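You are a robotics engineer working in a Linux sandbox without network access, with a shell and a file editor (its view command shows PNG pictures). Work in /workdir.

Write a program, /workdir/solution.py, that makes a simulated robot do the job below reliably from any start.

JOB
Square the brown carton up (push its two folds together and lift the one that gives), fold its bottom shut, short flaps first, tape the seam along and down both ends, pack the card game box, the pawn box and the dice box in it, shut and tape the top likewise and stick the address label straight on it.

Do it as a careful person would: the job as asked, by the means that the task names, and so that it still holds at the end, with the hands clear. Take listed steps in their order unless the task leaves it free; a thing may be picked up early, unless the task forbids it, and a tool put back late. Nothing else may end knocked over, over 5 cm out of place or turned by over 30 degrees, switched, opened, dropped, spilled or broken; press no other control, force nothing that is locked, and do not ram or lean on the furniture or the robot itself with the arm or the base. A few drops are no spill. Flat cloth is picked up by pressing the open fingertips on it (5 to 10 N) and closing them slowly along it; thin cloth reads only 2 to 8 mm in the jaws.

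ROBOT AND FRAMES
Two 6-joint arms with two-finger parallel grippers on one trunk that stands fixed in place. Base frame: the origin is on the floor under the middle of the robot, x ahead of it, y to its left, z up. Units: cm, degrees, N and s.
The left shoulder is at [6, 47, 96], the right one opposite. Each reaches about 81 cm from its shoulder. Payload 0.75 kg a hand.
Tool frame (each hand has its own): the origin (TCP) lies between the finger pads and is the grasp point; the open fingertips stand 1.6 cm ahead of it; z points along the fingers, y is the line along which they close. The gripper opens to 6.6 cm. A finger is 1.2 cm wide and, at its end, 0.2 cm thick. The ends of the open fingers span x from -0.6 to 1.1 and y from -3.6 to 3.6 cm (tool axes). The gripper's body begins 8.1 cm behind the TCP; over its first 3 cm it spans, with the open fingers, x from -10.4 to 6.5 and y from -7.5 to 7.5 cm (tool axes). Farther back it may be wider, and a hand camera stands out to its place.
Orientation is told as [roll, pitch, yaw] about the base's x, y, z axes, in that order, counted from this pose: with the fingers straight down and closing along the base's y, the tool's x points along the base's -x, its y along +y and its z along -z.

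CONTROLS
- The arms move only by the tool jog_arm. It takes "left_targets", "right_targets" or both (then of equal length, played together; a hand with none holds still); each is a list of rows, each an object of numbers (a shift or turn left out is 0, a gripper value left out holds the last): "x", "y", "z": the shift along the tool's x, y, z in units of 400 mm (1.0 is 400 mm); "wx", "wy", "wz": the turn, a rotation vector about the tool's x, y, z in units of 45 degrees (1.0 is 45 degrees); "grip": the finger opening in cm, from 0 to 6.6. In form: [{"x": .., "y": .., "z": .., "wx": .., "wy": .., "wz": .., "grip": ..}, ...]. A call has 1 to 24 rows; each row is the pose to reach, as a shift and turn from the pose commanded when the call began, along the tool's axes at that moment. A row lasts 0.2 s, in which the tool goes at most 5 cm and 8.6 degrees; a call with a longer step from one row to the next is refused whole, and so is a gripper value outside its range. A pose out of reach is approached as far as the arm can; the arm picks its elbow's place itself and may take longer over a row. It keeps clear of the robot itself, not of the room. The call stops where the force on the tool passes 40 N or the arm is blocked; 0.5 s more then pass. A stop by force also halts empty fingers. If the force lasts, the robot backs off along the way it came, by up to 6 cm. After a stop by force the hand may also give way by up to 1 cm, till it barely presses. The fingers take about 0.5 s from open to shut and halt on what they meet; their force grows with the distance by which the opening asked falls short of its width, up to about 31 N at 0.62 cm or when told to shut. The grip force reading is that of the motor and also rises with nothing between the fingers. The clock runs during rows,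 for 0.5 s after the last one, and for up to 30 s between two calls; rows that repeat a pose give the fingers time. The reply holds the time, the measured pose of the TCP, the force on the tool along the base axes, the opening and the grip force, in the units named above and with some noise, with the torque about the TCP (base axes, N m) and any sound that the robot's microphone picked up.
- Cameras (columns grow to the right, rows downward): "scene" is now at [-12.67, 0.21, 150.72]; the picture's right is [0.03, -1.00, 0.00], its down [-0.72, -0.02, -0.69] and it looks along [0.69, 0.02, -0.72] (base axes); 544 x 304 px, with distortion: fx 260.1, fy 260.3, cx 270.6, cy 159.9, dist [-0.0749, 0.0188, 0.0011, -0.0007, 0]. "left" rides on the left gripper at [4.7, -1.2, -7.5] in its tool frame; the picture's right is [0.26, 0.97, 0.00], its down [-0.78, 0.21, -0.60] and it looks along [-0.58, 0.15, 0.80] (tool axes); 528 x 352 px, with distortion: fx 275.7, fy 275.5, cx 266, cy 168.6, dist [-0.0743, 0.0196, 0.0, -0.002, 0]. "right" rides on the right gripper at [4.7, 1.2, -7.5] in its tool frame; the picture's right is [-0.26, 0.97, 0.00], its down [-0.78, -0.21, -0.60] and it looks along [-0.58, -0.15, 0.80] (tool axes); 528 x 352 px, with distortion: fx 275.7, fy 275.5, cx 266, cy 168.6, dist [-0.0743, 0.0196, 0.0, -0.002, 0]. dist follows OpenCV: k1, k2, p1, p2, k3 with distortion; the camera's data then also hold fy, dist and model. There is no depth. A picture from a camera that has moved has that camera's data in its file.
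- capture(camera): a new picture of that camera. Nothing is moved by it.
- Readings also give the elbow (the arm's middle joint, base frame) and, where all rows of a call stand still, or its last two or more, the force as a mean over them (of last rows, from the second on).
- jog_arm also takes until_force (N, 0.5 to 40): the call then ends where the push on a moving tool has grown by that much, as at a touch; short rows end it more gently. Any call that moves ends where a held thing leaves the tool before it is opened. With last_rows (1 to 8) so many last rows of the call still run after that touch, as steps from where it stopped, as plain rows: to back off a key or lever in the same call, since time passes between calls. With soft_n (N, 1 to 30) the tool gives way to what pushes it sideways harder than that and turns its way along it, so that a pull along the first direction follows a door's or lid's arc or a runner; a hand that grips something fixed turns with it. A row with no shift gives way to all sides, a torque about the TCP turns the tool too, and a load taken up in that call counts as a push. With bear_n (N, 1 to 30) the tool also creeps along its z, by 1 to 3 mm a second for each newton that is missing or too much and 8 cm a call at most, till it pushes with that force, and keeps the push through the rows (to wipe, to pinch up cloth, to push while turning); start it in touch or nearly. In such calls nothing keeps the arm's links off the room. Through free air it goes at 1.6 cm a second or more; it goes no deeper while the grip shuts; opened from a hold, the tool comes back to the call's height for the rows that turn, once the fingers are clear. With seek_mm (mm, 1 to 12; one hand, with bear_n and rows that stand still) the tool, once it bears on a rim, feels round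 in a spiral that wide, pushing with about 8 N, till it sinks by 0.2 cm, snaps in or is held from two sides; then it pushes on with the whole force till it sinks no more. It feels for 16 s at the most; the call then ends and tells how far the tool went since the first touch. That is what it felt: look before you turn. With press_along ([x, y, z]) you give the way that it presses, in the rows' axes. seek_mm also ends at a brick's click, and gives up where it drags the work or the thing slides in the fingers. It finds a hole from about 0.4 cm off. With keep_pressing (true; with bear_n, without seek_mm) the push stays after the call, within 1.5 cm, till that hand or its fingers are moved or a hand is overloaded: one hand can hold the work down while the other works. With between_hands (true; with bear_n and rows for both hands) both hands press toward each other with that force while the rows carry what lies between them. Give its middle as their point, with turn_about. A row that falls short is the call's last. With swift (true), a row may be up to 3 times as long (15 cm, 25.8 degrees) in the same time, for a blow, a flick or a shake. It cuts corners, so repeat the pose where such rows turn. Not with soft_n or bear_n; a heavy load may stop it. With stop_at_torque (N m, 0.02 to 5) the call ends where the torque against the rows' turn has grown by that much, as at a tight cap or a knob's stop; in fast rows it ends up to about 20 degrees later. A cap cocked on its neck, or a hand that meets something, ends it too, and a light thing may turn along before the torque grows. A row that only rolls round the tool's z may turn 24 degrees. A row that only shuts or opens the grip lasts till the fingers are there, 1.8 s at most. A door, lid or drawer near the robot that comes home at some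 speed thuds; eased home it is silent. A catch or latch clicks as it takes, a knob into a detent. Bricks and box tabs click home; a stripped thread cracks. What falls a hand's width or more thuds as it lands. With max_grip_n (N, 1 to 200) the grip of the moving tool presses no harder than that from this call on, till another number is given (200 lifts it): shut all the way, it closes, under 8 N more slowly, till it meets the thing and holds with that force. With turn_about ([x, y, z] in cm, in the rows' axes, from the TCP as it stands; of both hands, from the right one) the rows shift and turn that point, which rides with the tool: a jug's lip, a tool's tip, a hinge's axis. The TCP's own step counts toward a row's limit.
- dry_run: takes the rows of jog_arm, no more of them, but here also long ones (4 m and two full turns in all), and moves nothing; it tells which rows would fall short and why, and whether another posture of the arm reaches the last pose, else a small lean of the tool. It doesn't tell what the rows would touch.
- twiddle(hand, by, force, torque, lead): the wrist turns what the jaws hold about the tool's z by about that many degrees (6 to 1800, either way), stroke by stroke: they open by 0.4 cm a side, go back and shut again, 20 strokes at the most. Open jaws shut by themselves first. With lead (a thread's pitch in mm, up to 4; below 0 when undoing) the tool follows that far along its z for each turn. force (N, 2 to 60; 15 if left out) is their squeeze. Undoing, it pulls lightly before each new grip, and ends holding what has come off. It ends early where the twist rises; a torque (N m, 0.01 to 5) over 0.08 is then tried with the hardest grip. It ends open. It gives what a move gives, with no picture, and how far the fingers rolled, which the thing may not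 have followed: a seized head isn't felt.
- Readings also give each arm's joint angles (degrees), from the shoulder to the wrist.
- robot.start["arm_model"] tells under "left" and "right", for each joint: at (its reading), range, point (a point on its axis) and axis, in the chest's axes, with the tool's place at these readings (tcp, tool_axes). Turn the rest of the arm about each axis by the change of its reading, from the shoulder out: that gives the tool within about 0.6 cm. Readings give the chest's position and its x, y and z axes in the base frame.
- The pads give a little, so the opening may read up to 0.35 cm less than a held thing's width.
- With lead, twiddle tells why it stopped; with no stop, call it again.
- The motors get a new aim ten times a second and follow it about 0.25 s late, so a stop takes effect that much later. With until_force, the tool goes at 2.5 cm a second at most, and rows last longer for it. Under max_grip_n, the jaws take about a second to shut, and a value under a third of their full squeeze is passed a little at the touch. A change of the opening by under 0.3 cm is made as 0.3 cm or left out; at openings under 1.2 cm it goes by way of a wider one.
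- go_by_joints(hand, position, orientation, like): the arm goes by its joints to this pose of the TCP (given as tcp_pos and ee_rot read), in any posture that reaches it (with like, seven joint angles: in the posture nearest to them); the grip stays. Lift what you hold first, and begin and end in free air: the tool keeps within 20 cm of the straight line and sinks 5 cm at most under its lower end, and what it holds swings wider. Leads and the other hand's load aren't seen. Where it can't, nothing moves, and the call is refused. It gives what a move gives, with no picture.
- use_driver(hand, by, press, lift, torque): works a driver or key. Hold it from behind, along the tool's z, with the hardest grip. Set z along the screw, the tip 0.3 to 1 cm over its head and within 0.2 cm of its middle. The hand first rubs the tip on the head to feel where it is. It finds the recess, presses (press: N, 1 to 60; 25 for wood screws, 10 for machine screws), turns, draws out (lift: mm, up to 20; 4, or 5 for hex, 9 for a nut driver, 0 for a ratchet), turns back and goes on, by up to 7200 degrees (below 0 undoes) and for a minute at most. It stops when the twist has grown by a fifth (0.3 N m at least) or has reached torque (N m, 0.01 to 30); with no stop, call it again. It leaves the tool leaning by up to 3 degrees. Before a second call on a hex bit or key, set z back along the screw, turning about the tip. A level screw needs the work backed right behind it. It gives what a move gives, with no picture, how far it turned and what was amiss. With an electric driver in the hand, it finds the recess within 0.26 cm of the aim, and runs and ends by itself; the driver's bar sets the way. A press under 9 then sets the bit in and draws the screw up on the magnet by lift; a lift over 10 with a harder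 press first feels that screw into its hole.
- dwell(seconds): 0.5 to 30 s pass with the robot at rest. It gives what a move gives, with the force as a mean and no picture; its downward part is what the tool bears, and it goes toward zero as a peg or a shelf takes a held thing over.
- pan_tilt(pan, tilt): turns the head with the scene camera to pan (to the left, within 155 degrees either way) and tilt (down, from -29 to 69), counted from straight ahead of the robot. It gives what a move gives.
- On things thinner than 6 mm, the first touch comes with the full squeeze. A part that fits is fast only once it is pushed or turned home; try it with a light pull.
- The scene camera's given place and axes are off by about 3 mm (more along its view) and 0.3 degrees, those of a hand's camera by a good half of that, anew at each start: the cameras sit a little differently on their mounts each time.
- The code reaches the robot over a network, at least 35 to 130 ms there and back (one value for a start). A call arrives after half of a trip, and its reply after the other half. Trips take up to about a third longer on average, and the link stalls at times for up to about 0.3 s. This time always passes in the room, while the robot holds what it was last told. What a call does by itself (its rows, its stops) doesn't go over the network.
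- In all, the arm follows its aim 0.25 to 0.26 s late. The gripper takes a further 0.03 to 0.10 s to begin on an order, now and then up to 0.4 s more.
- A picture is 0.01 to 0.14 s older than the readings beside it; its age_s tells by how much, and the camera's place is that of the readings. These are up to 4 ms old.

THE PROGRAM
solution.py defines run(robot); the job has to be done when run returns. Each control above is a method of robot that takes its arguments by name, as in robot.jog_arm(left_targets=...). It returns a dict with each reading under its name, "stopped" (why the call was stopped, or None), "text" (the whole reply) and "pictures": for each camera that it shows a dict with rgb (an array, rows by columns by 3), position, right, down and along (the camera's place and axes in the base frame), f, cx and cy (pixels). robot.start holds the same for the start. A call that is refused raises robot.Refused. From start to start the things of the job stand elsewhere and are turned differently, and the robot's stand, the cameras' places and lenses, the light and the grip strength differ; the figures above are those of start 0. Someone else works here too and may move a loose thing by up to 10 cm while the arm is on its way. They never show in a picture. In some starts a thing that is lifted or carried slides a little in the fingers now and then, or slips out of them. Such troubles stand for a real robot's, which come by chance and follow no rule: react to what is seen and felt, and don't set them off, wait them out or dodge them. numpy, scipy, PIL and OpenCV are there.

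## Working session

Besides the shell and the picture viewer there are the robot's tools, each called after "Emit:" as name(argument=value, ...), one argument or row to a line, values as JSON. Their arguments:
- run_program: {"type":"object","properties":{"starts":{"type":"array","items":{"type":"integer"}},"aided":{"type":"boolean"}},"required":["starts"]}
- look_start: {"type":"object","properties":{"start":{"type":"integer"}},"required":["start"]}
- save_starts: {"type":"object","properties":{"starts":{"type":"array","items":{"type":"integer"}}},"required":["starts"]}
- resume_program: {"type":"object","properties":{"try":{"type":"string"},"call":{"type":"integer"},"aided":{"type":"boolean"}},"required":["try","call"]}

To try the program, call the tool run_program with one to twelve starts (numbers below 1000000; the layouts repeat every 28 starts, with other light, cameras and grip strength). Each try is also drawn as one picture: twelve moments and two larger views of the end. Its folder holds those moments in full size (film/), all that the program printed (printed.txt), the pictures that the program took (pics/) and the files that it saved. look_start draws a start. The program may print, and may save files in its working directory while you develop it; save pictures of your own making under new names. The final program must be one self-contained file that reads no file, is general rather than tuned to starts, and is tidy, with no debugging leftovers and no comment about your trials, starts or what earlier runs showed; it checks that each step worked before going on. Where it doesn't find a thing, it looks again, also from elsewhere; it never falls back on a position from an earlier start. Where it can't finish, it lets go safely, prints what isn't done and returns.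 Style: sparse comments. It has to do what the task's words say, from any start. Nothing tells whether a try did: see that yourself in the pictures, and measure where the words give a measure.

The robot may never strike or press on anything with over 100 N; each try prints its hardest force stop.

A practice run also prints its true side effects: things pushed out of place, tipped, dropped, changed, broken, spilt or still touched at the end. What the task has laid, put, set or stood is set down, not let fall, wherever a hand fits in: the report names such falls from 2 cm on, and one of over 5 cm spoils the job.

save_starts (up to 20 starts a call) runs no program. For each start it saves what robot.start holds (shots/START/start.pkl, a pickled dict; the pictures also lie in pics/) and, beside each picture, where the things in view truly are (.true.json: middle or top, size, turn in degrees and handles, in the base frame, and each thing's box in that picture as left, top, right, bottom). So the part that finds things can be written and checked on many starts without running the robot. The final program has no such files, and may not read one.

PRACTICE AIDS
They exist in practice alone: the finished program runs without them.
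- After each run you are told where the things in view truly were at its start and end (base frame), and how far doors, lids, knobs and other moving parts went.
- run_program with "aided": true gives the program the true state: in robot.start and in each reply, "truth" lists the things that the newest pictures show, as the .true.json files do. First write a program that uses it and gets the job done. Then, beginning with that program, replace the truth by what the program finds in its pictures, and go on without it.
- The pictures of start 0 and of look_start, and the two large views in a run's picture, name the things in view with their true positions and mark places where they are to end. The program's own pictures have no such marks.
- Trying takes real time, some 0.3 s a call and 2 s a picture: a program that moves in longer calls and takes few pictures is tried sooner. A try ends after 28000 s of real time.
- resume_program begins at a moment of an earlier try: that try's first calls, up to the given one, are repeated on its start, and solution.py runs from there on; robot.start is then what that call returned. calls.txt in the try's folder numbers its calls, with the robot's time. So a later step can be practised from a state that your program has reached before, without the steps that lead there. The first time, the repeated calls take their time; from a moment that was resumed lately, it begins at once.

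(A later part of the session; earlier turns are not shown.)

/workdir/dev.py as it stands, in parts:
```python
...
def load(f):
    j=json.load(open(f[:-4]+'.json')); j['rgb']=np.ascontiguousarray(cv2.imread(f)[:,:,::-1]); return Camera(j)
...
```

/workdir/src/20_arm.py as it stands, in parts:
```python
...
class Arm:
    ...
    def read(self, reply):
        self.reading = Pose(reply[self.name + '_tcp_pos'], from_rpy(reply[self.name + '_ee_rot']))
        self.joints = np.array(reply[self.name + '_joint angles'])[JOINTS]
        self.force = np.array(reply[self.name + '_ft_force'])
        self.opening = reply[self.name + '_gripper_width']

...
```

```bash
cd /workdir && cat src/30_board.py src/40_carton.py src/50_job.py src/90_dev.py dry.py exp/a.py exp/b.py
```

```text
MAT = (18.4, 43.4)


def board_lines():
    """Points and tangents on the mat's 5 cm grid and, running clockwise, on its rim."""
    points, tangents, rim = [], [], []
    for axis in (0, 1):
        along = np.eye(3)[1 - axis]
        runs = np.arange(0.6 - MAT[1 - axis], MAT[1 - axis] - 0.5, 1.0)
        grid = [(c, 1, False) for c in range(-40, 41, 5) if abs(c) < MAT[axis] - 1]
        for place, way, edge in grid + [(s * MAT[axis], s * (1 - 2 * axis), True) for s in (-1, 1)]:
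            points += [np.eye(3)[axis] * place + along * r for r in runs]
            tangents += [along * way] * len(runs)
            rim += [edge] * len(runs)
    return np.array(points), np.array(tangents), np.array(rim)


LINE_POINTS, LINE_TANGENTS, ON_RIM = board_lines()


def match_board(camera, board, reach):
    points = board @ LINE_POINTS
    uv, normal, rgb = camera.across(points, LINE_TANGENTS @ board.R.T, reach + 3)
    grey, sat = np.log(rgb.mean(2) + 8), saturation(rgb)

    def at(a, k):
        return a[:, 6 + k:a.shape[1] - 6 + k]

    ridge = at(grey, 0) - np.maximum(at(grey, -6) + at(grey, -4), at(grey, 6) + at(grey, 4)) / 2
    ridge[(at(sat, 0) > 0.3) | (at(grey, 0) < np.log(45)) | (np.abs(at(grey, -6) - at(grey, 6)) > 0.12)] = 0
    edge = (at(rgb, 2) - at(rgb, -2))[..., 0] / 255
    edge[(at(sat, -6) > 0.3) | (at(grey, -6) < np.log(40)) | (at(rgb, 3)[..., 0] < 140)] = 0
    offset, height = peaks(np.where(ON_RIM[:, None], edge / 0.12, ridge / 0.03))
    found = height > 1
    return found, (uv + offset[:, None] * normal)[found], normal[found]


def fit_board(camera, board, place, x, spread, reaches):
    """Refines x so that the lines fit; place(x) gives the camera and the board."""
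    for reach in reaches:
        found, seen, normal = match_board(*place(x), reach)

        def misses(x):
            moved, there = place(x)
            return np.r_[((moved.project(there @ LINE_POINTS[found]) - seen) * normal).sum(1), 2 * x / spread]

        fit = least_squares(misses, x, loss='cauchy', f_scale=max(reach / 6, 0.4), max_nfev=15)
        x = fit.x
    good = np.abs(fit.fun[:-len(x)]) < 0.5
    return x, int(good.sum()), fit.jac[:-len(x)][good]


def locate_camera(camera, board, slack):
    """The camera's true pose and its covariance from the board's lines, or None."""
    spread = np.repeat([slack, 0.25 * slack + 0.2], 3)
    starts = [np.zeros(6)]
    if slack > 2:
        starts += [np.r_[2.3 * (np.array(s) * 2 - 1), 0, 0, 0] for s in np.ndindex(2, 2, 2)]
    reaches = (16, 9, 5, 3) if slack > 1 else (8, 4, 3)
    fits = [fit_board(camera, board, lambda x: (camera.at(camera.pose.nudged(x)), board), x, spread, reaches)
            for x in starts]
    x, count, J = max(fits, key=lambda fit: fit[1] - 20 * np.linalg.norm(fit[0][3:]))
    if count < 50 or np.abs(x / spread).max() > 4:
        return None
    return camera.pose.nudged(x), np.linalg.inv(J.T @ J / 0.5 ** 2 + np.diag(0.1 / spread ** 2))


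def ground(camera, centre, half, step, z=TABLE):
    """The picture laid flat on a level: colours and points on a grid along the axes of centre."""
    a, b = np.meshgrid(*(np.arange(-h, h + 1e-6, step) for h in half), indexing='ij')
    points = centre @ np.stack([a, b, 0 * a], -1)
    points[..., 2] = z
    return camera.sample(points), points


def find_board(camera):
    """The board's pose: x away from the robot, y to the left along its length."""
    rgb, points = ground(camera, flat_pose(50, -10, 0), (60, 90), 1.0)
    grey = np.nan_to_num((saturation(rgb) < 0.22) & (rgb.mean(2) > 45)).astype(np.float32)
    a, b = np.meshgrid(np.arange(-38, 39), np.arange(-56, 57), indexing='ij')
    best = (0, None)
    for yaw in range(-30, 31, 2):
        local = np.abs(np.stack([a, b, 0 * a], -1) @ turn(Z * yaw))
        out = np.maximum(local[..., 0] - MAT[0], local[..., 1] - MAT[1])
        shape = ((out < 0) & (out > -4)).astype(np.float32) - ((out > 0) & (out < 3))
        score = cv2.filter2D(grey, -1, shape, borderType=cv2.BORDER_CONSTANT)
        if score.max() > best[0]:
            best = (score.max(), (*points[np.unravel_index(score.argmax(), score.shape)][:2], yaw))
    if best[1] is None:
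        return None
    x, count, _ = fit_board(camera, None, lambda x: (camera, flat_pose(*(best[1] + x))), np.zeros(3),
                            vec(3, 3, 3), (8, 4, 3))
    return flat_pose(*(best[1] + x)) if count > 50 else None


LONG, WIDE, HIGH, FLAP, CARD = 22.0, 16.0, 10.0, 8.0, 0.4
SIDES = ('front', 'back', 'left', 'right')
TOP, BOTTOM = 1, -1


class Carton:
    """Its frame lies in the middle of the tube: x along the long walls, z toward the top."""

    def __init__(self, pose, angle, flaps=None):
        self.pose, self.angle = pose, angle
        self.flaps = dict(flaps or {(side, end): 0.0 for side in SIDES for end in (TOP, BOTTOM)})

    def wall(self, side):
        """Middle of the wall's inner face, half its length, its direction and its outward normal."""
        slant = vec(-cosd(self.angle), sind(self.angle), 0)
        if side in ('front', 'back'):
            sign = 1 if side == 'back' else -1
            return sign * slant * WIDE / 2, LONG / 2, X, sign * Y
        sign = 1 if side == 'left' else -1
        return sign * X * LONG / 2, WIDE / 2, slant, sign * np.cross(slant, Z)

    def flap(self, side, end, angle=None):
        """Middle of the flap's hinge, the way to its free edge and its outward normal."""
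        middle, half, _, normal = self.wall(side)
        angle = self.flaps[side, end] if angle is None else angle
        hinge = middle + normal * CARD / 2 + end * Z * (HIGH / 2 + (0.04 if half > WIDE / 2 else -0.3))
        return hinge, end * Z * cosd(angle) - normal * sind(angle), normal * cosd(angle) + end * Z * sind(angle)


class Job(Body):
    def look(self, arm, slack=0.7, learn=True):
        """A picture of this hand's camera, placed by the board's lines where they show."""
        camera = self.picture(arm.name).at(arm.camera_pose())
        found = locate_camera(camera, self.board, slack)
        if found is None:
            return camera
        if learn:
            arm.learn(*found)
        expected = np.diag(np.repeat([0.6 * slack, 0.3 * slack], 3) ** 2)
        change = expected @ np.linalg.solve(expected + found[1], found[0].minus(arm.camera_pose()))
        return camera.at(arm.camera_pose().nudged(change))

    def overview(self):
        camera = self.picture('scene')
        return camera.at(camera.pose.nudged(self.head_error))

    def park_pose(self, arm):
        return Pose((22, 52 * arm.side, 108), DOWN)

    def get_bearings(self):
        for arm in (self.left, self.right):
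            self.jump(arm, Pose((30, 38 * arm.side, 108), DOWN))
        self.drive({arm: [self.park_pose(arm)] for arm in (self.left, self.right)})
        for pan, tilt in ((-12, 50), (0, 45), (-25, 55)):
            self.take(self.robot.pan_tilt(pan=pan, tilt=tilt))
            camera = self.picture('scene')
            self.board = find_board(camera)
            found = self.board and locate_camera(camera, self.board, 0.3)
            if found:
                break
        else:
            raise Failed('the packing board was not found')
        self.head_error = found[0].minus(camera.pose)
        self.first_view = camera.at(found[0])
        views = {self.right: [((40, -42, 100), (0, 20, 0)), ((45, -30, 97), (20, 0, 90)), ((40, -18, 99), (10, -5, -50))],
                 self.left: [((36, 22, 100), (-10, 20, 0)), ((45, 22, 99), (-5, 0, -90)), ((40, 16, 99), (-25, 0, 40))]}
        for k in range(3):
            self.drive({arm: [Pose(poses[k][0], from_rpy(poses[k][1]))] for arm, poses in views.items()})
            for arm in views:
                self.look(arm, slack=(3, 1.5, 1.5)[k])
        for arm in views:
            if np.sqrt(np.diag(arm.doubt)[:6]).max() > 1.5:
                raise Failed(f'the {arm.name} camera could not be placed on the board')


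import pickle, os, sys, time
np.set_printoptions(linewidth=200, suppress=True, precision=2)


class Spy:
    """Dev only: counts calls, logs replies and snapshots the job before each call."""
    def __init__(s, robot, n=0):
        s.r, s.n, s.job, s.snaps, s.log, s.start, s.Refused, s.truth, s.pics = robot, n, None, {}, [], robot.start, robot.Refused, {}, {}
        s.note(robot.start)
    def note(s, r):
        s.fresh = {t['name']: t for t in r.get('truth', [])}; s.truth.update(s.fresh)
    def snap(s):
        if s.job is not None:
            d = {k: v for k, v in s.job.__dict__.items() if k != 'robot' and not isinstance(v, Camera)}
            s.snaps[s.n] = pickle.dumps(pack(d))
    def __getattr__(s, name):
        def call(**kw):
            s.snap(); r = getattr(s.r, name)(**kw); s.n += 1; s.note(r)
            e = {k: v for k, v in r.items() if k not in ('pictures', 'text', 'truth')}
            e.update(n=s.n, call=name, kw={k: v for k, v in kw.items() if 'targets' not in k}, truth=dict(s.fresh), fn=[f.name for f in __import__('traceback').extract_stack()[-6:-1]])
            if r.get('stopped'): P('STOPPED', name, r['stopped'])
            for line in r.get('text', '').split('\n'):
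                if 'sound' in line or 'heard' in line: P('SOUND', line)
            for c, p in r.get('pictures', {}).items(): s.pics[s.n] = (c, p)
            s.log.append(e); s.last = r
            return r
        return call


def pack(o):
    if isinstance(o, dict): return {k: pack(v) for k, v in o.items()}
    if type(o) in (list, tuple): return type(o)(pack(v) for v in o)
    if type(o).__name__ in CLASSES: return {'__class__': type(o).__name__, **pack(o.__dict__)}
    return o
def unpack(o):
    if isinstance(o, dict) and '__class__' in o:
        c = globals()[o['__class__']]; x = c.__new__(c); x.__dict__.update({k: unpack(v) for k, v in o.items() if k != '__class__'}); return x
    if isinstance(o, dict): return {k: unpack(v) for k, v in o.items()}
    if type(o) in (list, tuple): return type(o)(unpack(v) for v in o)
    return o
CLASSES = [k for k, v in list(globals().items()) if isinstance(v, type) and v.__module__ == __name__]
LINES = []
def P(*a):
    LINES.append(f'[{SPY.n}] ' + ' '.join(str(np.round(x, 2)) if isinstance(x, (np.ndarray, float)) else str(x) for x in a))
def T(*names):
    for k, t in SPY.truth.items():
        if any(n in k for n in names): P('  T' if k in SPY.fresh else '  t(old)', k.replace('brown carton', 'bc'), *[f'{a}={t[a]}' for a in ('centre', 'yaw', 'tilt', 'now', 'axis') if a in t])
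def ANG():
    f = {k[13:]: t['now'] for k, t in SPY.fresh.items() if 'now' in t}
    w = [v if 'back' not in k else 180 - v for k, v in f.items() if 'wall' in k]
    P('  wall', round(w[0], 1) if w else None, *[e + ' ' + ' '.join(f"{s[0]}={f[f'{s} {e} flap']:.0f}" for s in ('left', 'right', 'front', 'back') if f'{s} {e} flap' in f) for e in ('bottom', 'top')])
def Q(*arms):
    for a in arms: P(a.name, 'q', a.joints)
def S(*arms):
    for a in arms: P(a.name[0], 'tip', np.round(a.pose @ (1.6 * Z), 1), 'miss', np.round(a.pose.minus(a.goal), 1), 'F', a.force, 'w', a.opening)


def run(robot):
    global SPY
    t0 = time.time()
    SPY = Spy(robot, RESUME[1] if RESUME else 0)
    if RESUME:
        old = pickle.load(open(f'/workdir/runs/{RESUME[0]}/dev.pkl', 'rb'))
        job = Job.__new__(Job); job.__dict__.update(unpack(pickle.loads(old['snaps'][RESUME[1]]))); job.robot = SPY
        for a in (job.left, job.right):
            for k, v in dict(load=(0.0, np.zeros(3)), push=np.zeros(3)).items(): a.__dict__.setdefault(k, v)
        SPY.snaps = {k: v for k, v in old['snaps'].items() if k <= RESUME[1]}
        for e in old['log']:
            if e['n'] <= RESUME[1]: SPY.truth.update(e['truth']); SPY.log.append(e)
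    else:
        job = Job(SPY)
    SPY.job = job
    try:
        experiment(job)
    except Exception:
        import traceback; P(traceback.format_exc()[-1200:])
    SPY.snap()
    pickle.dump(dict(snaps=SPY.snaps, log=SPY.log, pics=SPY.pics), open('dev.pkl', 'wb'))
    P('real time', time.time() - t0)
    open('log.txt', 'w').write('\n'.join(LINES) + '\n')


def true_carton(job=None, fresh=None):
    f = {k[13:]: t for k, t in (fresh or SPY.fresh).items() if k.startswith('brown carton ') and 'now' in t}
    w = [t['now'] if 'back' not in k else 180 - t['now'] for k, t in f.items() if 'wall' in k]
    c = Carton(Pose(), w[0]); a, b = [], []
    old = {k[13:]: t for k, t in SPY.truth.items() if k.startswith('brown carton ') and 'flap' in k} if not fresh else {}
    for k, t in {**old, **f}.items():
        if 'flap' in k: c.flaps[k.split()[0], TOP if 'top' in k else BOTTOM] = t['now']
    for k, t in f.items():
        side = k.split()[0]
        if 'wall' in k: m, _, _, n = c.wall(side); a.append(m + 0.2 * n); b.append(t['centre'])
        else:
            h, d, _ = c.flap(side, TOP if 'top' in k else BOTTOM); a += [h, h + 4 * d]; b += [t['pivot'], t['centre']]
    a, b = np.array(a), np.array(b)
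    R = Rotation.align_vectors(b - b.mean(0), a - a.mean(0))[0].as_matrix()
    c.pose = Pose(b.mean(0) - R @ a.mean(0), R); c.fit = np.abs(c.pose @ a - b).max()
    if job is not None: c.pose = c.pose.shifted(true_offset(job))
    return c
def true_offset(job):
    t = SPY.truth['packing board']['centre']
    return np.r_[job.board.p[:2] - t[:2], 0]
def TC(job, look=True):
    if look: job.picture('scene')
    try: c = true_carton(job)
    except Exception as e: P('no carton truth', e); return job.__dict__.get('carton')
    P('  carton', c.pose.p, 'x', c.pose.R[:, 0], 'z', c.pose.R[:, 2], 'fit', round(c.fit, 2)); ANG()
    return c
# offline run of solution.py with a robot that follows exactly; catches reach errors
import sys, os, pickle, numpy as np
g = {'__name__': 'sol'}
src = open('/workdir/solution.py').read()
exec(compile(src, 'solution.py', 'exec'), g)
class Stub:
    class Refused(Exception): pass
    def __init__(s): s.start = pickle.load(open('/workdir/shots/0/start.pkl', 'rb')) if not g['RESUME'] else {}; s.t = 0; s.lo = {}; s.hi = {}
    def __getattr__(s, name):
        def call(**kw):
            job = g['SPY'].job; r = dict(stopped=None, text='', clock=s.t)
            for a in (job.left, job.right):
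                q = a.joints; p = a.reading; w = a.opening
                rows = kw.get(a.name + '_targets')
                if rows:
                    last = g['Pose']()
                    for row in rows:
                        l = g['Pose'](40 * np.array([row[k] for k in 'xyz']), g['turn'](45 * np.array([row['w' + k] for k in 'xyz'])))
                        d = l.minus(last); last = l; w = row.get('grip', w)
                        if np.linalg.norm(d[:3]) > 8.6 or np.linalg.norm(d[3:]) > 5: print('ROW TOO LONG', g['SPY'].n, d.round(1))
                        p = a.command @ l; q2 = a.solve(p.shifted(a.errors[12:]), q)[0]
                        if abs(q2 - q).max() > 14: print('FAST JOINT', g['SPY'].n, a.name, (q2 - q).round(), q.round())
                        q = q2
                        s.lo[a.name] = np.minimum(s.lo.get(a.name, q), q); s.hi[a.name] = np.maximum(s.hi.get(a.name, q), q)
                if kw.get('hand') == a.name: q = np.delete(kw['like'], 2); p = a.chain(q)[0]
                r.update({a.name + '_tcp_pos': p.p, a.name + '_ee_rot': g['to_rpy'](p.R), a.name + '_joint angles': np.insert(q, 2, 0), a.name + '_ft_force': [0, 0, 0], a.name + '_torque': [0, 0, 0], a.name + '_gripper_width': w})
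            s.t += 0.6 + 0.2 * max(len(kw.get(k + '_targets', [])) for k in ('left', 'right')) + kw.get('seconds', 0)
            if name == 'capture': r['pictures'] = {kw['camera']: pickle.load(open('/workdir/shots/0/start.pkl', 'rb'))['pictures'][kw['camera']]}
            return r
        return call
os.makedirs('/workdir/tmp/dry', exist_ok=True); os.chdir('/workdir/tmp/dry')
r = Stub(); g['run'](r)
log = open('log.txt').read()
print(log if len(sys.argv) > 1 else log[log.index('Traceback'):] if 'Traceback' in log else 'ok', 'time', round(r.t))
for k in r.lo: print(k, r.lo[k].round(), r.hi[k].round())
def experiment(j):
    L, R = j.left, j.right
    j.drive({L: [j.park_pose(L).shifted(vec(10, -15, 0))], R: [j.park_pose(R).shifted(vec(10, 10, 0))]})
    j.picture('scene')
    C = flat_pose(46.4 + .39, -9.3 + .15, j.board.yaw)
    u = C.R @ Y
    def l(d, h, tl=22): return C @ tip((-1.0, 11.2 - d, h + 1.1 * sind(tl)), aim(vec(0, -sind(tl), -cosd(tl)), X), (-0.55, 0, 1.6))
    def r(th, back=0, up=0):
        tilt = np.interp(th, [2, 30, 70, 100, 150], [3.5, 3.5, 10, 10, 4])
        return C @ tip(vec(-1, -11 - 16 * cosd(th) + 6.5 - back, 0.8 + 16 * sind(th) + up), from_rpy((tilt, 0, 0)), (0, 3.3, 1.6))
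    j.drive({L: [l(-1, 8)], R: [r(2, 1, 8)]}, grip={L: 5, R: 6.6})
    j.drive({L: [l(-1, 0.2)], R: [r(2, 0.8, -0.15)]}, speed=8); S(L, R)
    for f in (5, 7, 9, 12, 15):
        j.drive({L: [l(0, 0.0)], R: [r(2, 0, -0.15)]}, speed=3, push={L: -f * u, R: f * u})
        j.drive({L: [l(0, 0.0)], R: [r(8)]}, speed=2, push={L: -f * u, R: f * u}); S(L, R); ANG(); T('left wall')
        if SPY.truth['brown carton left wall']['now'] > 4: break
    j.picture('scene'); j.picture('right')
    for th, f, tl in ((15, 12, 22), (30, 9, 25), (45, 7, 30), (60, 5, 40), (75, 4, 45), (90, 4, 45)):
        j.drive({L: [l(0, 0.0, tl)], R: [r(th)]}, speed=4, push={L: -f * u, R: f * u}); S(L, R); ANG(); T('left wall')
    j.picture('scene'); j.picture('right')
def experiment(j):
    L, R = j.left, j.right
    c = TC(j)
    def hands(K, gap, swing):
        out = {}
        for arm, side in ((L, 'left'), (R, 'right')):
            m, _, t, n = c.wall(side)
            z = -n * cosd(swing) - t * sind(swing)
            out[arm] = K @ tip(m + n * (CARD + gap + 0.55 * abs(sind(swing))), aim(z, Z * arm.side))
        return out
    def path(*items): 
        hs = [hands(*i) for i in items]
        return {a: [h[a] for h in hs] for a in (L, R)}
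    K = c.pose
    j.drive(path((K.shifted(10 * Z), 4, 35), (K, 3, 28)), grip=6.6); S(L, R); Q(L, R)
    u = K.R @ X
    j.drive(path((K, 0, 28)), speed=4, push={L: -7 * u, R: 7 * u}); S(L, R); TC(j)
    B = j.board
    end = B @ Pose((-4, 4, 13.05), np.column_stack([Y, X, -Z]))
    up = K.shifted(9 * Z)
    j.drive(path((up, 0, 20)), speed=8, push={L: -7 * u, R: 7 * u}); S(L, R); TC(j)
    j.drive(path((up.toward(end.shifted(4 * Z), 0.5), 0, 0), (end.shifted(4 * Z), 0, -15)), speed=8, push={L: -7 * u, R: 7 * u}); S(L, R); TC(j); Q(L, R)
    j.drive(path((end, 0, -15)), speed=4, push={L: -7 * u, R: 7 * u}); S(L, R); TC(j)
    j.drive(path((end, 0.5, -15), (end, 4, -15)), speed=4); S(L, R); TC(j)
    j.robot.dwell(seconds=2); TC(j)
```

```bash
cd /workdir && python3 - <<'E'
import re
s=open('src/90_dev.py').read()
s=s.replace("""    f = {k[13:]: t for k, t in (fresh or SPY.fresh).items()""","""    f = {k[13:]: t for k, t in (fresh or SPY.fresh or SPY.truth).items()""")
open('src/90_dev.py','w').write(s)
E
./mk exp/b.py 021_start0 45; ls runs; python3 dry.py v | head -40
```

```text
ok time 22
left [ 25.  29.  52.  41.  50. -94.] [ 44.  56.  91. 115.  70. -48.]
right [  -8.   -2.   95.   12.   59. -151.] [ 10.  36. 139. 124.  92.   3.]
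002_start1
003_start0
004_start0
005_start0
005_start4
006_start0
007_start0
008_start0
009_start0
010_start0
011_start0
012_start0
013_start0
014_start0
015_start0
016_start0
017_start0
018_start0
019_start0
020_start0
021_start0
[46]   carton [ 46.76 -17.5   84.2 ] x [0.1  1.   0.01] z [ 1.   -0.1   0.01] fit 1.09
[46]   wall None bottom  top 
[47] l tip [48.4 -2.9 85.2] miss [-0.5 -0.2  0.3  0.2  0.   0.4] F [0 0 0] w 6.6
[47] r tip [ 45.8 -32.1  84. ] miss [ 0.4 -0.9 -0.2  0.4 -0.1  0.4] F [0 0 0] w 6.6
[47] left q [ 38.19  51.81  62.59  59.53  50.63 -94.46]
[47] right q [  -8.06   35.55  112.9    77.64   75.31 -150.69]
[48] l tip [45.2 -8.8 85.8] miss [-1.7 -0.5 -2.6 -2.6 -2.8  1.4] F [0 0 0] w 6.6
[48] r tip [ 45.4 -27.2  85.5] miss [ 0.7 -1.7  2.  -0.2  1.9  1.5] F [0 0 0] w 6.6
[49]   carton [ 46.76 -17.5   84.2 ] x [0.1  1.   0.01] z [ 1.   -0.1   0.01] fit 1.09
[49]   wall None bottom  top 
[50] l tip [45.1 -8.3 96.6] miss [-2.7 -0.8 -2.7 -2.8 -2.3  3.2] F [0 0 0] w 6.6
[50] r tip [ 45.1 -27.3  94.5] miss [ 0.9 -1.4  2.1 -0.5  1.7  1.5] F [0 0 0] w 6.6
[51]   carton [ 46.76 -17.5   84.2 ] x [0.1  1.   0.01] z [ 1.   -0.1   0.01] fit 1.09
[51]   wall None bottom  top 
[52] l tip [43.1 -3.6 95.3] miss [-1.5 -1.4 -3.  -2.5 -2.2  2.3] F [0 0 0] w 6.6
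[52] r tip [ 41.9 -22.7  93.9] miss [ 0.2 -1.2  3.  -1.1  1.6  0.9] F [0 0 0] w 6.6
[53]   carton [ 46.76 -17.5   84.2 ] x [0.1  1.   0.01] z [ 1.   -0.1   0.01] fit 1.09
[53]   wall None bottom  top 
[53] left q [ 39.49  42.65  87.66 112.91  63.48 -47.56]
[53] right q [ 10.05  21.51 137.9  123.61  80.25 -76.11]
[54] l tip [43.3 -3.8 90. ] miss [-1.3 -1.2 -3.3 -2.4 -2.3  1. ] F [0 0 0] w 6.6
[54] r tip [ 42.1 -22.6  89.4] miss [ 0.3 -1.2  3.2 -0.9  1.7  0.4] F [0 0 0] w 6.6
[55]   carton [ 46.76 -17.5   84.2 ] x [0.1  1.   0.01] z [ 1.   -0.1   0.01] fit 1.09
[55]   wall None bottom  top 
[56] l tip [46.8  2.4 91.1] miss [-1.2 -2.  -0.2  0.2  0.   2.1] F [0 0 0] w 6.6
[56] r tip [ 42.1 -28.3  89.9] miss [ 0.2 -1.7  0.1  0.  -0.1  1. ] F [0 0 0] w 6.6
[57]   carton [ 46.76 -17.5   84.2 ] x [0.1  1.   0.01] z [ 1.   -0.1   0.01] fit 1.09
[57]   wall None bottom  top 
[59]   carton [ 46.76 -17.5   84.2 ] x [0.1  1.   0.01] z [ 1.   -0.1   0.01] fit 1.09
[59]   wall None bottom  top 
[59] real time 0.2
 time 22
left [ 25.  29.  52.  41.  50. -94.] [ 44.  56.  91. 115.  70. -48.]
right [  -8.   -2.   95.   12.   59. -151.] [ 10.  36. 139. 124.  92.   3.]
```

View /workdir/start0/pics/000_scene.png

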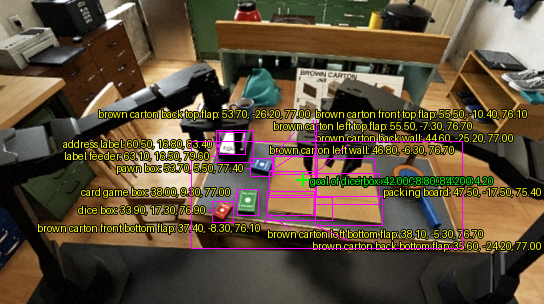

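Emit:
resume_program(
  try="021_start0",
  call=45,
  aided=true,
)

```text
start 0: the program ran to its end; ended at 86 s after 14 calls; force stops 0; side effects: none; picture: runs/022_start0/film.png
truly, at the start (base frame, cm): card game box middle [38.0, 9.3, 77.0], turned -94.0 degrees; brown carton inside top [42.0, -8.8, 84.2], turned -97.0 degrees; pawn box middle [53.7, 5.5, 77.4], turned -16.0 degrees; dice box middle [33.9, 17.3, 76.9], turned -115.0 degrees; address label middle [60.5, 16.8, 83.4], turned -97.0 degrees; brown carton front bottom flap middle [37.4, -8.3, 76.1], turned to 0.0 degrees (shut 90.0, open 0.0); brown carton left bottom flap middle [38.1, -5.3, 76.7], turned to 0.0 degrees (shut 90.0, open 0.0); brown carton back bottom flap middle [35.6, -24.2, 77.0], turned to 0.0 degrees (shut 90.0, open 0.0); brown carton left wall middle [46.8, -6.3, 76.7], turned to 2.0 degrees (shut 90.0, open 0.0); brown carton back wall middle [44.6, -25.2, 77.0], turned to 178.0 degrees (shut 90.0, open 0.0); packing board middle [47.5, -17.5, 75.4], turned -97.0 degrees; label feeder middle [63.1, 16.5, 79.6], turned -97.0 degrees; brown carton left top flap middle [55.5, -7.3, 76.7], turned to 0.0 degrees (shut 90.0, open 0.0); brown carton front top flap middle [55.5, -10.4, 76.1], turned to 0.0 degrees (shut 90.0, open 0.0); brown carton back top flap middle [53.7, -26.2, 77.0], turned to 0.0 degrees (shut 90.0, open 0.0)
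truly, at the end (base frame, cm): brown carton middle [47.2, -10.4, 76.1], turned -93.0 degrees; card game box middle [38.0, 9.3, 77.0], turned -94.0 degrees; pawn box middle [54.8, 5.1, 77.4], turned -13.0 degrees; dice box middle [33.9, 17.3, 76.9], turned -115.0 degrees; address label middle [60.5, 16.8, 83.4], turned -97.0 degrees; brown carton left wall middle [47.8, -1.1, 84.1], turned to 76.4 degrees (shut 90.0, open 0.0); brown carton right bottom flap middle [37.7, -22.9, 84.0], turned to 1.1 degrees (shut 90.0, open 0.0); brown carton left bottom flap middle [39.1, -0.6, 84.1], turned to -0.0 degrees (shut 90.0, open 0.0); brown carton right wall middle [46.4, -23.5, 84.0], turned to 76.4 degrees (shut 90.0, open 0.0); brown carton left top flap middle [56.5, -1.7, 84.1], turned to -0.0 degrees (shut 90.0, open 0.0); brown carton right top flap middle [55.2, -24.0, 84.0], turned to 0.0 degrees (shut 90.0, open 0.0); brown carton back bottom flap middle [37.9, -13.6, 92.0], turned to 0.1 degrees (shut 90.0, open 0.0); brown carton back wall middle [47.0, -14.2, 92.0], turned to 103.6 degrees (shut 90.0, open 0.0); packing board middle [47.5, -17.5, 75.4], turned -97.0 degrees; brown carton front bottom flap middle [38.1, -9.9, 76.1], turned to 0.7 degrees (shut 90.0, open 0.0); brown carton back top flap middle [56.1, -14.7, 92.0], turned to 0.0 degrees (shut 90.0, open 0.0)
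truly, parts that move: brown carton front bottom flap turns from 90 (shut) to 0 (open) degrees: 0 at the start, 0 to 0.8 on the way, 0.7 at the end; brown carton left bottom flap turns from 90 (shut) to 0 (open) degrees: 0 at the start, 0 to 0 on the way, -0 at the end; brown carton back bottom flap turns from 90 (shut) to 0 (open) degrees: 0 at the start, 0 to 0.1 on the way, 0.1 at the end; brown carton left wall turns from 90 (shut) to 0 (open) degrees: 2 at the start, 2 to 135 on the way, 76.4 at the end; brown carton back wall turns from 90 (shut) to 0 (open) degrees: 178 at the start, 45 to 178 on the way, 103.6 at the end; brown carton left top flap turns from 90 (shut) to 0 (open) degrees: 0 at the start, 0 to 0 on the way, -0 at the end; brown carton front top flap turns from 90 (shut) to 0 (open) degrees: 0 at the start, 0 to 0 on the way, 0 at the end; brown carton back top flap turns from 90 (shut) to 0 (open) degrees: 0 at the start, 0 to 0 on the way, 0 at the end
```

```bash
cd /workdir && ./lg; ./see 3 1 8
```

```text
runs/022_start0
[46]   carton [ 46.67 -17.65  84.19] x [ 0.11  0.99 -0.  ] z [ 0.99 -0.11 -0.  ] fit 0.13
[46]   wall 83.1 bottom l=-0 r=0 b=0 top l=-0 r=0 b=0
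[47] l tip [48.2 -2.9 84.6] miss [ 0.5  0.1  0.2 -0.   0.2  0. ] F [ 1.2 -1.2  2.1] w 6.59
[47] r tip [ 45.1 -32.3  83.9] miss [-0.1 -0.3  0.3  0.  -0.1  0.1] F [-4.   1.7  1.9] w 6.59
[47] left q [ 38.2  52.7  61.8  59.3  51.7 -94. ]
[47] right q [  -8.2   34.4  114.3   76.6   74.3 -149.5]
[48] l tip [45.6 -8.  84.5] miss [-0.7  0.5 -1.9 -2.2 -1.9  0.3] F [-6.7  6.8  1. ] w 6.59
[48] r tip [ 44.9 -27.6  84.3] miss [ 0.4  0.3  1.8 -0.4  1.6  0.1] F [-0.3 -2.  -3.2] w 6.59
[49]   carton [ 46.65 -19.15  86.5 ] x [ 0.08  0.96 -0.28] z [ 1.   -0.08  0.  ] fit 0.1
[49]   wall 46.8 bottom l=-0 r=0 f=1 b=0 top l=-0 r=0
[50] l tip [45.1 -8.3 93.5] miss [-0.8  0.5 -2.6 -2.7 -2.2  0.3] F [ 6.4 -5.5 -1.1] w 6.59
[50] r tip [ 44.7 -27.6  93. ] miss [ 0.4  0.9  2.  -0.7  1.6 -0.1] F [ 0.9 -0.7 -3.8] w 6.59
[51]   carton [ 46.73 -16.74  88.16] x [ 0.08  0.93 -0.37] z [ 1.   -0.09  0.  ] fit 0.1
[51]   wall 58.2 bottom l=-0 r=0 f=1 b=0 top l=-0 r=0 b=0
[52] l tip [44.2 -2.9 93.2] miss [-0.2 -0.4 -2.1 -1.5 -1.4  0.2] F [ 6.8 -1.8 -2.4] w 6.59
[52] r tip [ 42.3 -23.3  93. ] miss [ 0.2 -0.3  2.3 -0.7  1.1 -0. ] F [ 2.8 -1.5 -3.6] w 6.59
[53]   carton [ 46.47 -12.9   89.67] x [ 0.    0.87 -0.5 ] z [ 1. -0. -0.] fit 0.08
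[53]   wall 59.9 bottom l=-0 r=0 f=1 b=0 top l=-0 r=0 b=0
[53] left q [ 38.3  44.8  87.2 112.4  63.5 -47.7]
[53] right q [  9.   23.3 137.5 123.4  80.6 -76.4]
[54] l tip [45.  -2.4 89.9] miss [-1.2 -0.2 -1.1 -0.7 -0.9  0.9] F [-5.5 13.9  9. ] w 6.47
[54] r tip [ 43.3 -24.5  89.2] miss [ 1.   0.3 -0.3  0.3 -0.1  0.3] F [ -3.6 -12.6   6.2] w 6.59
[55]   carton [ 47.33 -13.23  87.85] x [-0.02  0.94 -0.33] z [ 1.    0.02 -0.  ] fit 0.11
[55]   wall 69.0 bottom l=-0 r=1 f=1 b=0 top l=-0 r=0 b=0
[56] l tip [46.8  2.5 88.8] miss [ 0.2 -0.  -0.2  0.1  0.  -0.1] F [ 5.5 -3.  -4.3] w 6.59
[56] r tip [ 42.1 -28.2  89.1] miss [-0.1  0.1  0.  -0.   0.   0.2] F [ 2.6  1.  -4. ] w 6.59
[57]   carton [ 47.5  -12.16  84.04] x [0.06 1.   0.  ] z [ 1.   -0.06 -0.  ] fit 0.1
[57]   wall 76.4 bottom l=-0 r=1 f=1 b=0 top l=-0 r=0 b=0
[59]   carton [ 47.5  -12.16  84.04] x [0.06 1.   0.  ] z [ 1.   -0.06 -0.  ] fit 0.1
[59]   wall 76.4 bottom l=-0 r=1 f=1 b=0 top l=-0 r=0 b=0
[59] real time 36.11
```

View /workdir/tmp/m.png

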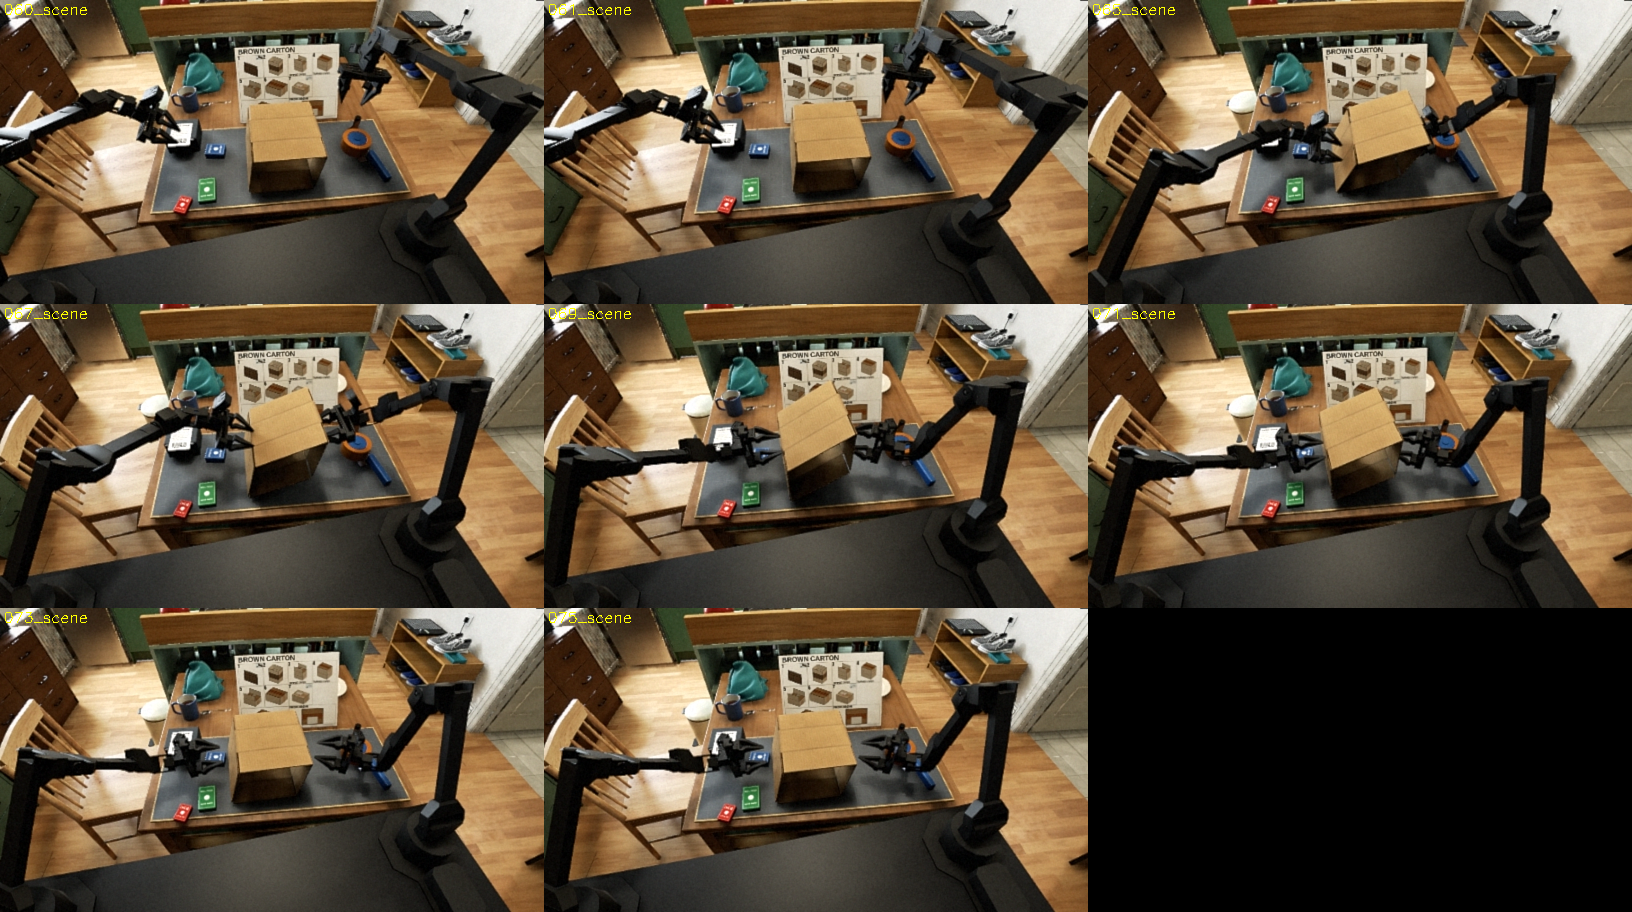

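```bash
cd /workdir
ls runs/004_start0/pics runs/005_start0/pics runs/006_start0/pics | head -80; cat t_gun.py | head -40; python3 - <<'E'
import pickle
d=pickle.load(open('/workdir/runs/022_start0/dev.pkl','rb'))
t={}
for e in d['log']: t.update(e['truth'])
for k,v in t.items():
    if 'carton' not in k or k=='brown carton': print(k,{a:b for a,b in v.items() if a!='name'})
E
ls tmp
```

```text
runs/004_start0/pics:
000_left.json
000_left.png
000_right.json
000_right.png
000_scene.json
000_scene.png
003_right.json
003_right.png
006_right.json
006_right.png
008_right.json
008_right.png
010_right.json
010_right.png
013_right.json
013_right.png
015_right.json
015_right.png
017_right.json
017_right.png
021_right.json
021_right.png
023_right.json
023_right.png
026_left.json
026_left.png
028_left.json
028_left.png

runs/005_start0/pics:
000_left.json
000_left.png
000_right.json
000_right.png
000_scene.json
000_scene.png
002_scene.json
002_scene.png
004_right.json
004_right.png
006_right.json
006_right.png
008_right.json
008_right.png
011_right.json
011_right.png
013_right.json
013_right.png
016_right.json
016_right.png
018_right.json
018_right.png
020_right.json
020_right.png
023_right.json
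023_right.png
025_right.json
025_right.png
028_right.json
028_right.png
030_right.json
030_right.png
034_left.json
034_left.png
036_left.json
036_left.png
038_left.json
038_left.png
041_left.json
041_left.png
043_left.json
043_left.png
045_left.json
045_left.png
048_left.json
048_left.png
050_left.json
050_left.png

from t_cal import *
c0=V(47.5,-17.5,75.9); a=np.radians(-96.6); B=np.array([V(np.cos(a),np.sin(a),0),V(-np.sin(a),np.cos(a),0)])
cams={}
for n in ('008','010','013','015','017','021','023'):
    cam=load(f'runs/004_start0/pics/{n}_right.png'); sc,x,k=locate(cam,c0,B,[V(0,-1.3,-2.3,0,0,0)]); print(n,np.round(x,2),k); cams[n]=moved(cam,x)
d=pickle.load(open('tmp/cal0.pkl','rb'))
for i in (1,2,10,11,12): cams[i]=moved(Cam(d['log'][i]['pic']),d['log'][i]['x'])
cam=load(f'runs/003_start0/pics/010_right.png'); sc,x,k=locate(cam,c0,B,[V(0,-1.3,-2.3,0,0,0)]); cams['a']=moved(cam,x); print(np.round(x,2),k)
pickle.dump({k:c.__dict__ for k,c in cams.items()},open('tmp/guncams.pkl','wb'))
def rect(cam,z,x0,x1,y0,y1,S):
    x,y=np.meshgrid(np.arange(x1,x0,-1/S),np.arange(y0,y1,1/S))
    im=cam.sample(np.stack([x,y,0*x+z],-1)); im=(255*(im/255.)**.6).astype(np.uint8)
    for k in range(x0,x1+1,2):
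        cv2.line(im,(int((x1-k)*S),0),(int((x1-k)*S),im.shape[0]),(0,255,0) if k%10==0 else (0,120,0),1); cv2.putText(im,str(k),(int((x1-k)*S)+2,12),0,.4,(255,255,0),1)
    for k in range(y0,y1+1,2):
        cv2.line(im,(0,int((k-y0)*S)),(im.shape[1],int((k-y0)*S)),(0,255,0) if k%10==0 else (0,120,0),1); cv2.putText(im,str(k),(2,int((k-y0)*S)+12),0,.4,(255,255,0),1)
    return im
o=[rect(cams[k],z,26,62,-56,-40,24) for k,z in ((1,81.4),('013',81.4),('021',81.4),('a',81.4),(1,80.2),(1,76.2))]
save('tmp/m.png',np.vstack([np.hstack(o[i:i+2]) for i in (0,2,4)]))
card game box {'centre': [38.0, 9.3, 77.0], 'size': [5.6, 9.0, 2.2], 'yaw': -94.0, 'tilt': 0, 'foot_top_z': [75.9, 78.1]}
pawn box {'centre': [54.8, 5.1, 77.4], 'size': [5.2, 7.0, 3.0], 'yaw': -13.0, 'tilt': 0, 'foot_top_z': [75.9, 78.9]}
dice box {'centre': [33.9, 17.3, 76.9], 'size': [4.0, 5.8, 2.0], 'yaw': -115.0, 'tilt': 0, 'foot_top_z': [75.9, 77.9]}
address label {'centre': [60.5, 16.8, 83.4], 'size': [7.6, 11.4, 0.0], 'yaw': -97.0, 'tilt': 0, 'foot_top_z': [83.3, 83.5]}
packing board {'centre': [47.5, -17.5, 75.4], 'size': [88.0, 38.0, 0.9], 'yaw': -97.0, 'tilt': 0, 'foot_top_z': [75.0, 75.9]}
blue tape gun {'centre': [43.3, -48.8, 78.8], 'size': [30.7, 12.5, 5.8], 'yaw': 3.0, 'tilt': 0, 'foot_top_z': [75.9, 81.7], 'handles': [[34.1, -51.1, 78.8]]}
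label feeder {'centre': [63.1, 16.5, 79.6], 'size': [12.0, 11.8, 7.5], 'yaw': -97.0, 'tilt': 0, 'foot_top_z': [75.9, 83.4]}
brown carton {'centre': [47.2, -10.4, 76.1], 'size': [22.0, 10.1, 0.4], 'yaw': -93.0, 'tilt': 0, 'foot_top_z': [75.9, 76.2]}
cal0.pkl
cal4.pkl
dry
fr.py
guncams.pkl
l0.png
l1.png
l2.png
l3.png
m.png
r0.png
r1.png
r2.png
r3.png
s0.png
s1.png
s2.png
s3.png
```

```bash
cd /workdir && cat mont.py; python3 mont.py tmp/m.png 3 1.15 runs/004_start0/pics/0{08,10,13,15,17,21}_right.png runs/004_start0/pics/023_right.png runs/005_start0/pics/00{4,6}_right.png
```

```text
#!/usr/bin/env python3
"""mont.py out.png cols scale files...   (hand pictures are turned by 180 degrees)"""
import sys,cv2,numpy as np,os
out,cols,sc=sys.argv[1],int(sys.argv[2]),float(sys.argv[3])
ims=[]
for f in sys.argv[4:]:
    crop=None
    if ':' in f: f,c=f.split(':'); crop=list(map(int,c.split(',')))
    im=cv2.imread(f)
    b=os.path.basename(f)
    if ('left' in b or 'right' in b) and '/pics/' in f: im=im[::-1,::-1]
    if crop: im=im[crop[1]:crop[3],crop[0]:crop[2]]
    im=cv2.resize(im,None,fx=sc,fy=sc,interpolation=cv2.INTER_CUBIC if sc>1 else cv2.INTER_AREA)
    cv2.putText(im,b[:-4],(3,14),0,0.5,(0,255,255),1)
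    ims.append(im)
H=max(i.shape[0] for i in ims);W=max(i.shape[1] for i in ims)
rows=(len(ims)+cols-1)//cols
o=np.zeros((rows*H,cols*W,3),np.uint8)
for k,i in enumerate(ims): o[k//cols*H:k//cols*H+i.shape[0],k%cols*W:k%cols*W+i.shape[1]]=i
cv2.imwrite(out,o)
```

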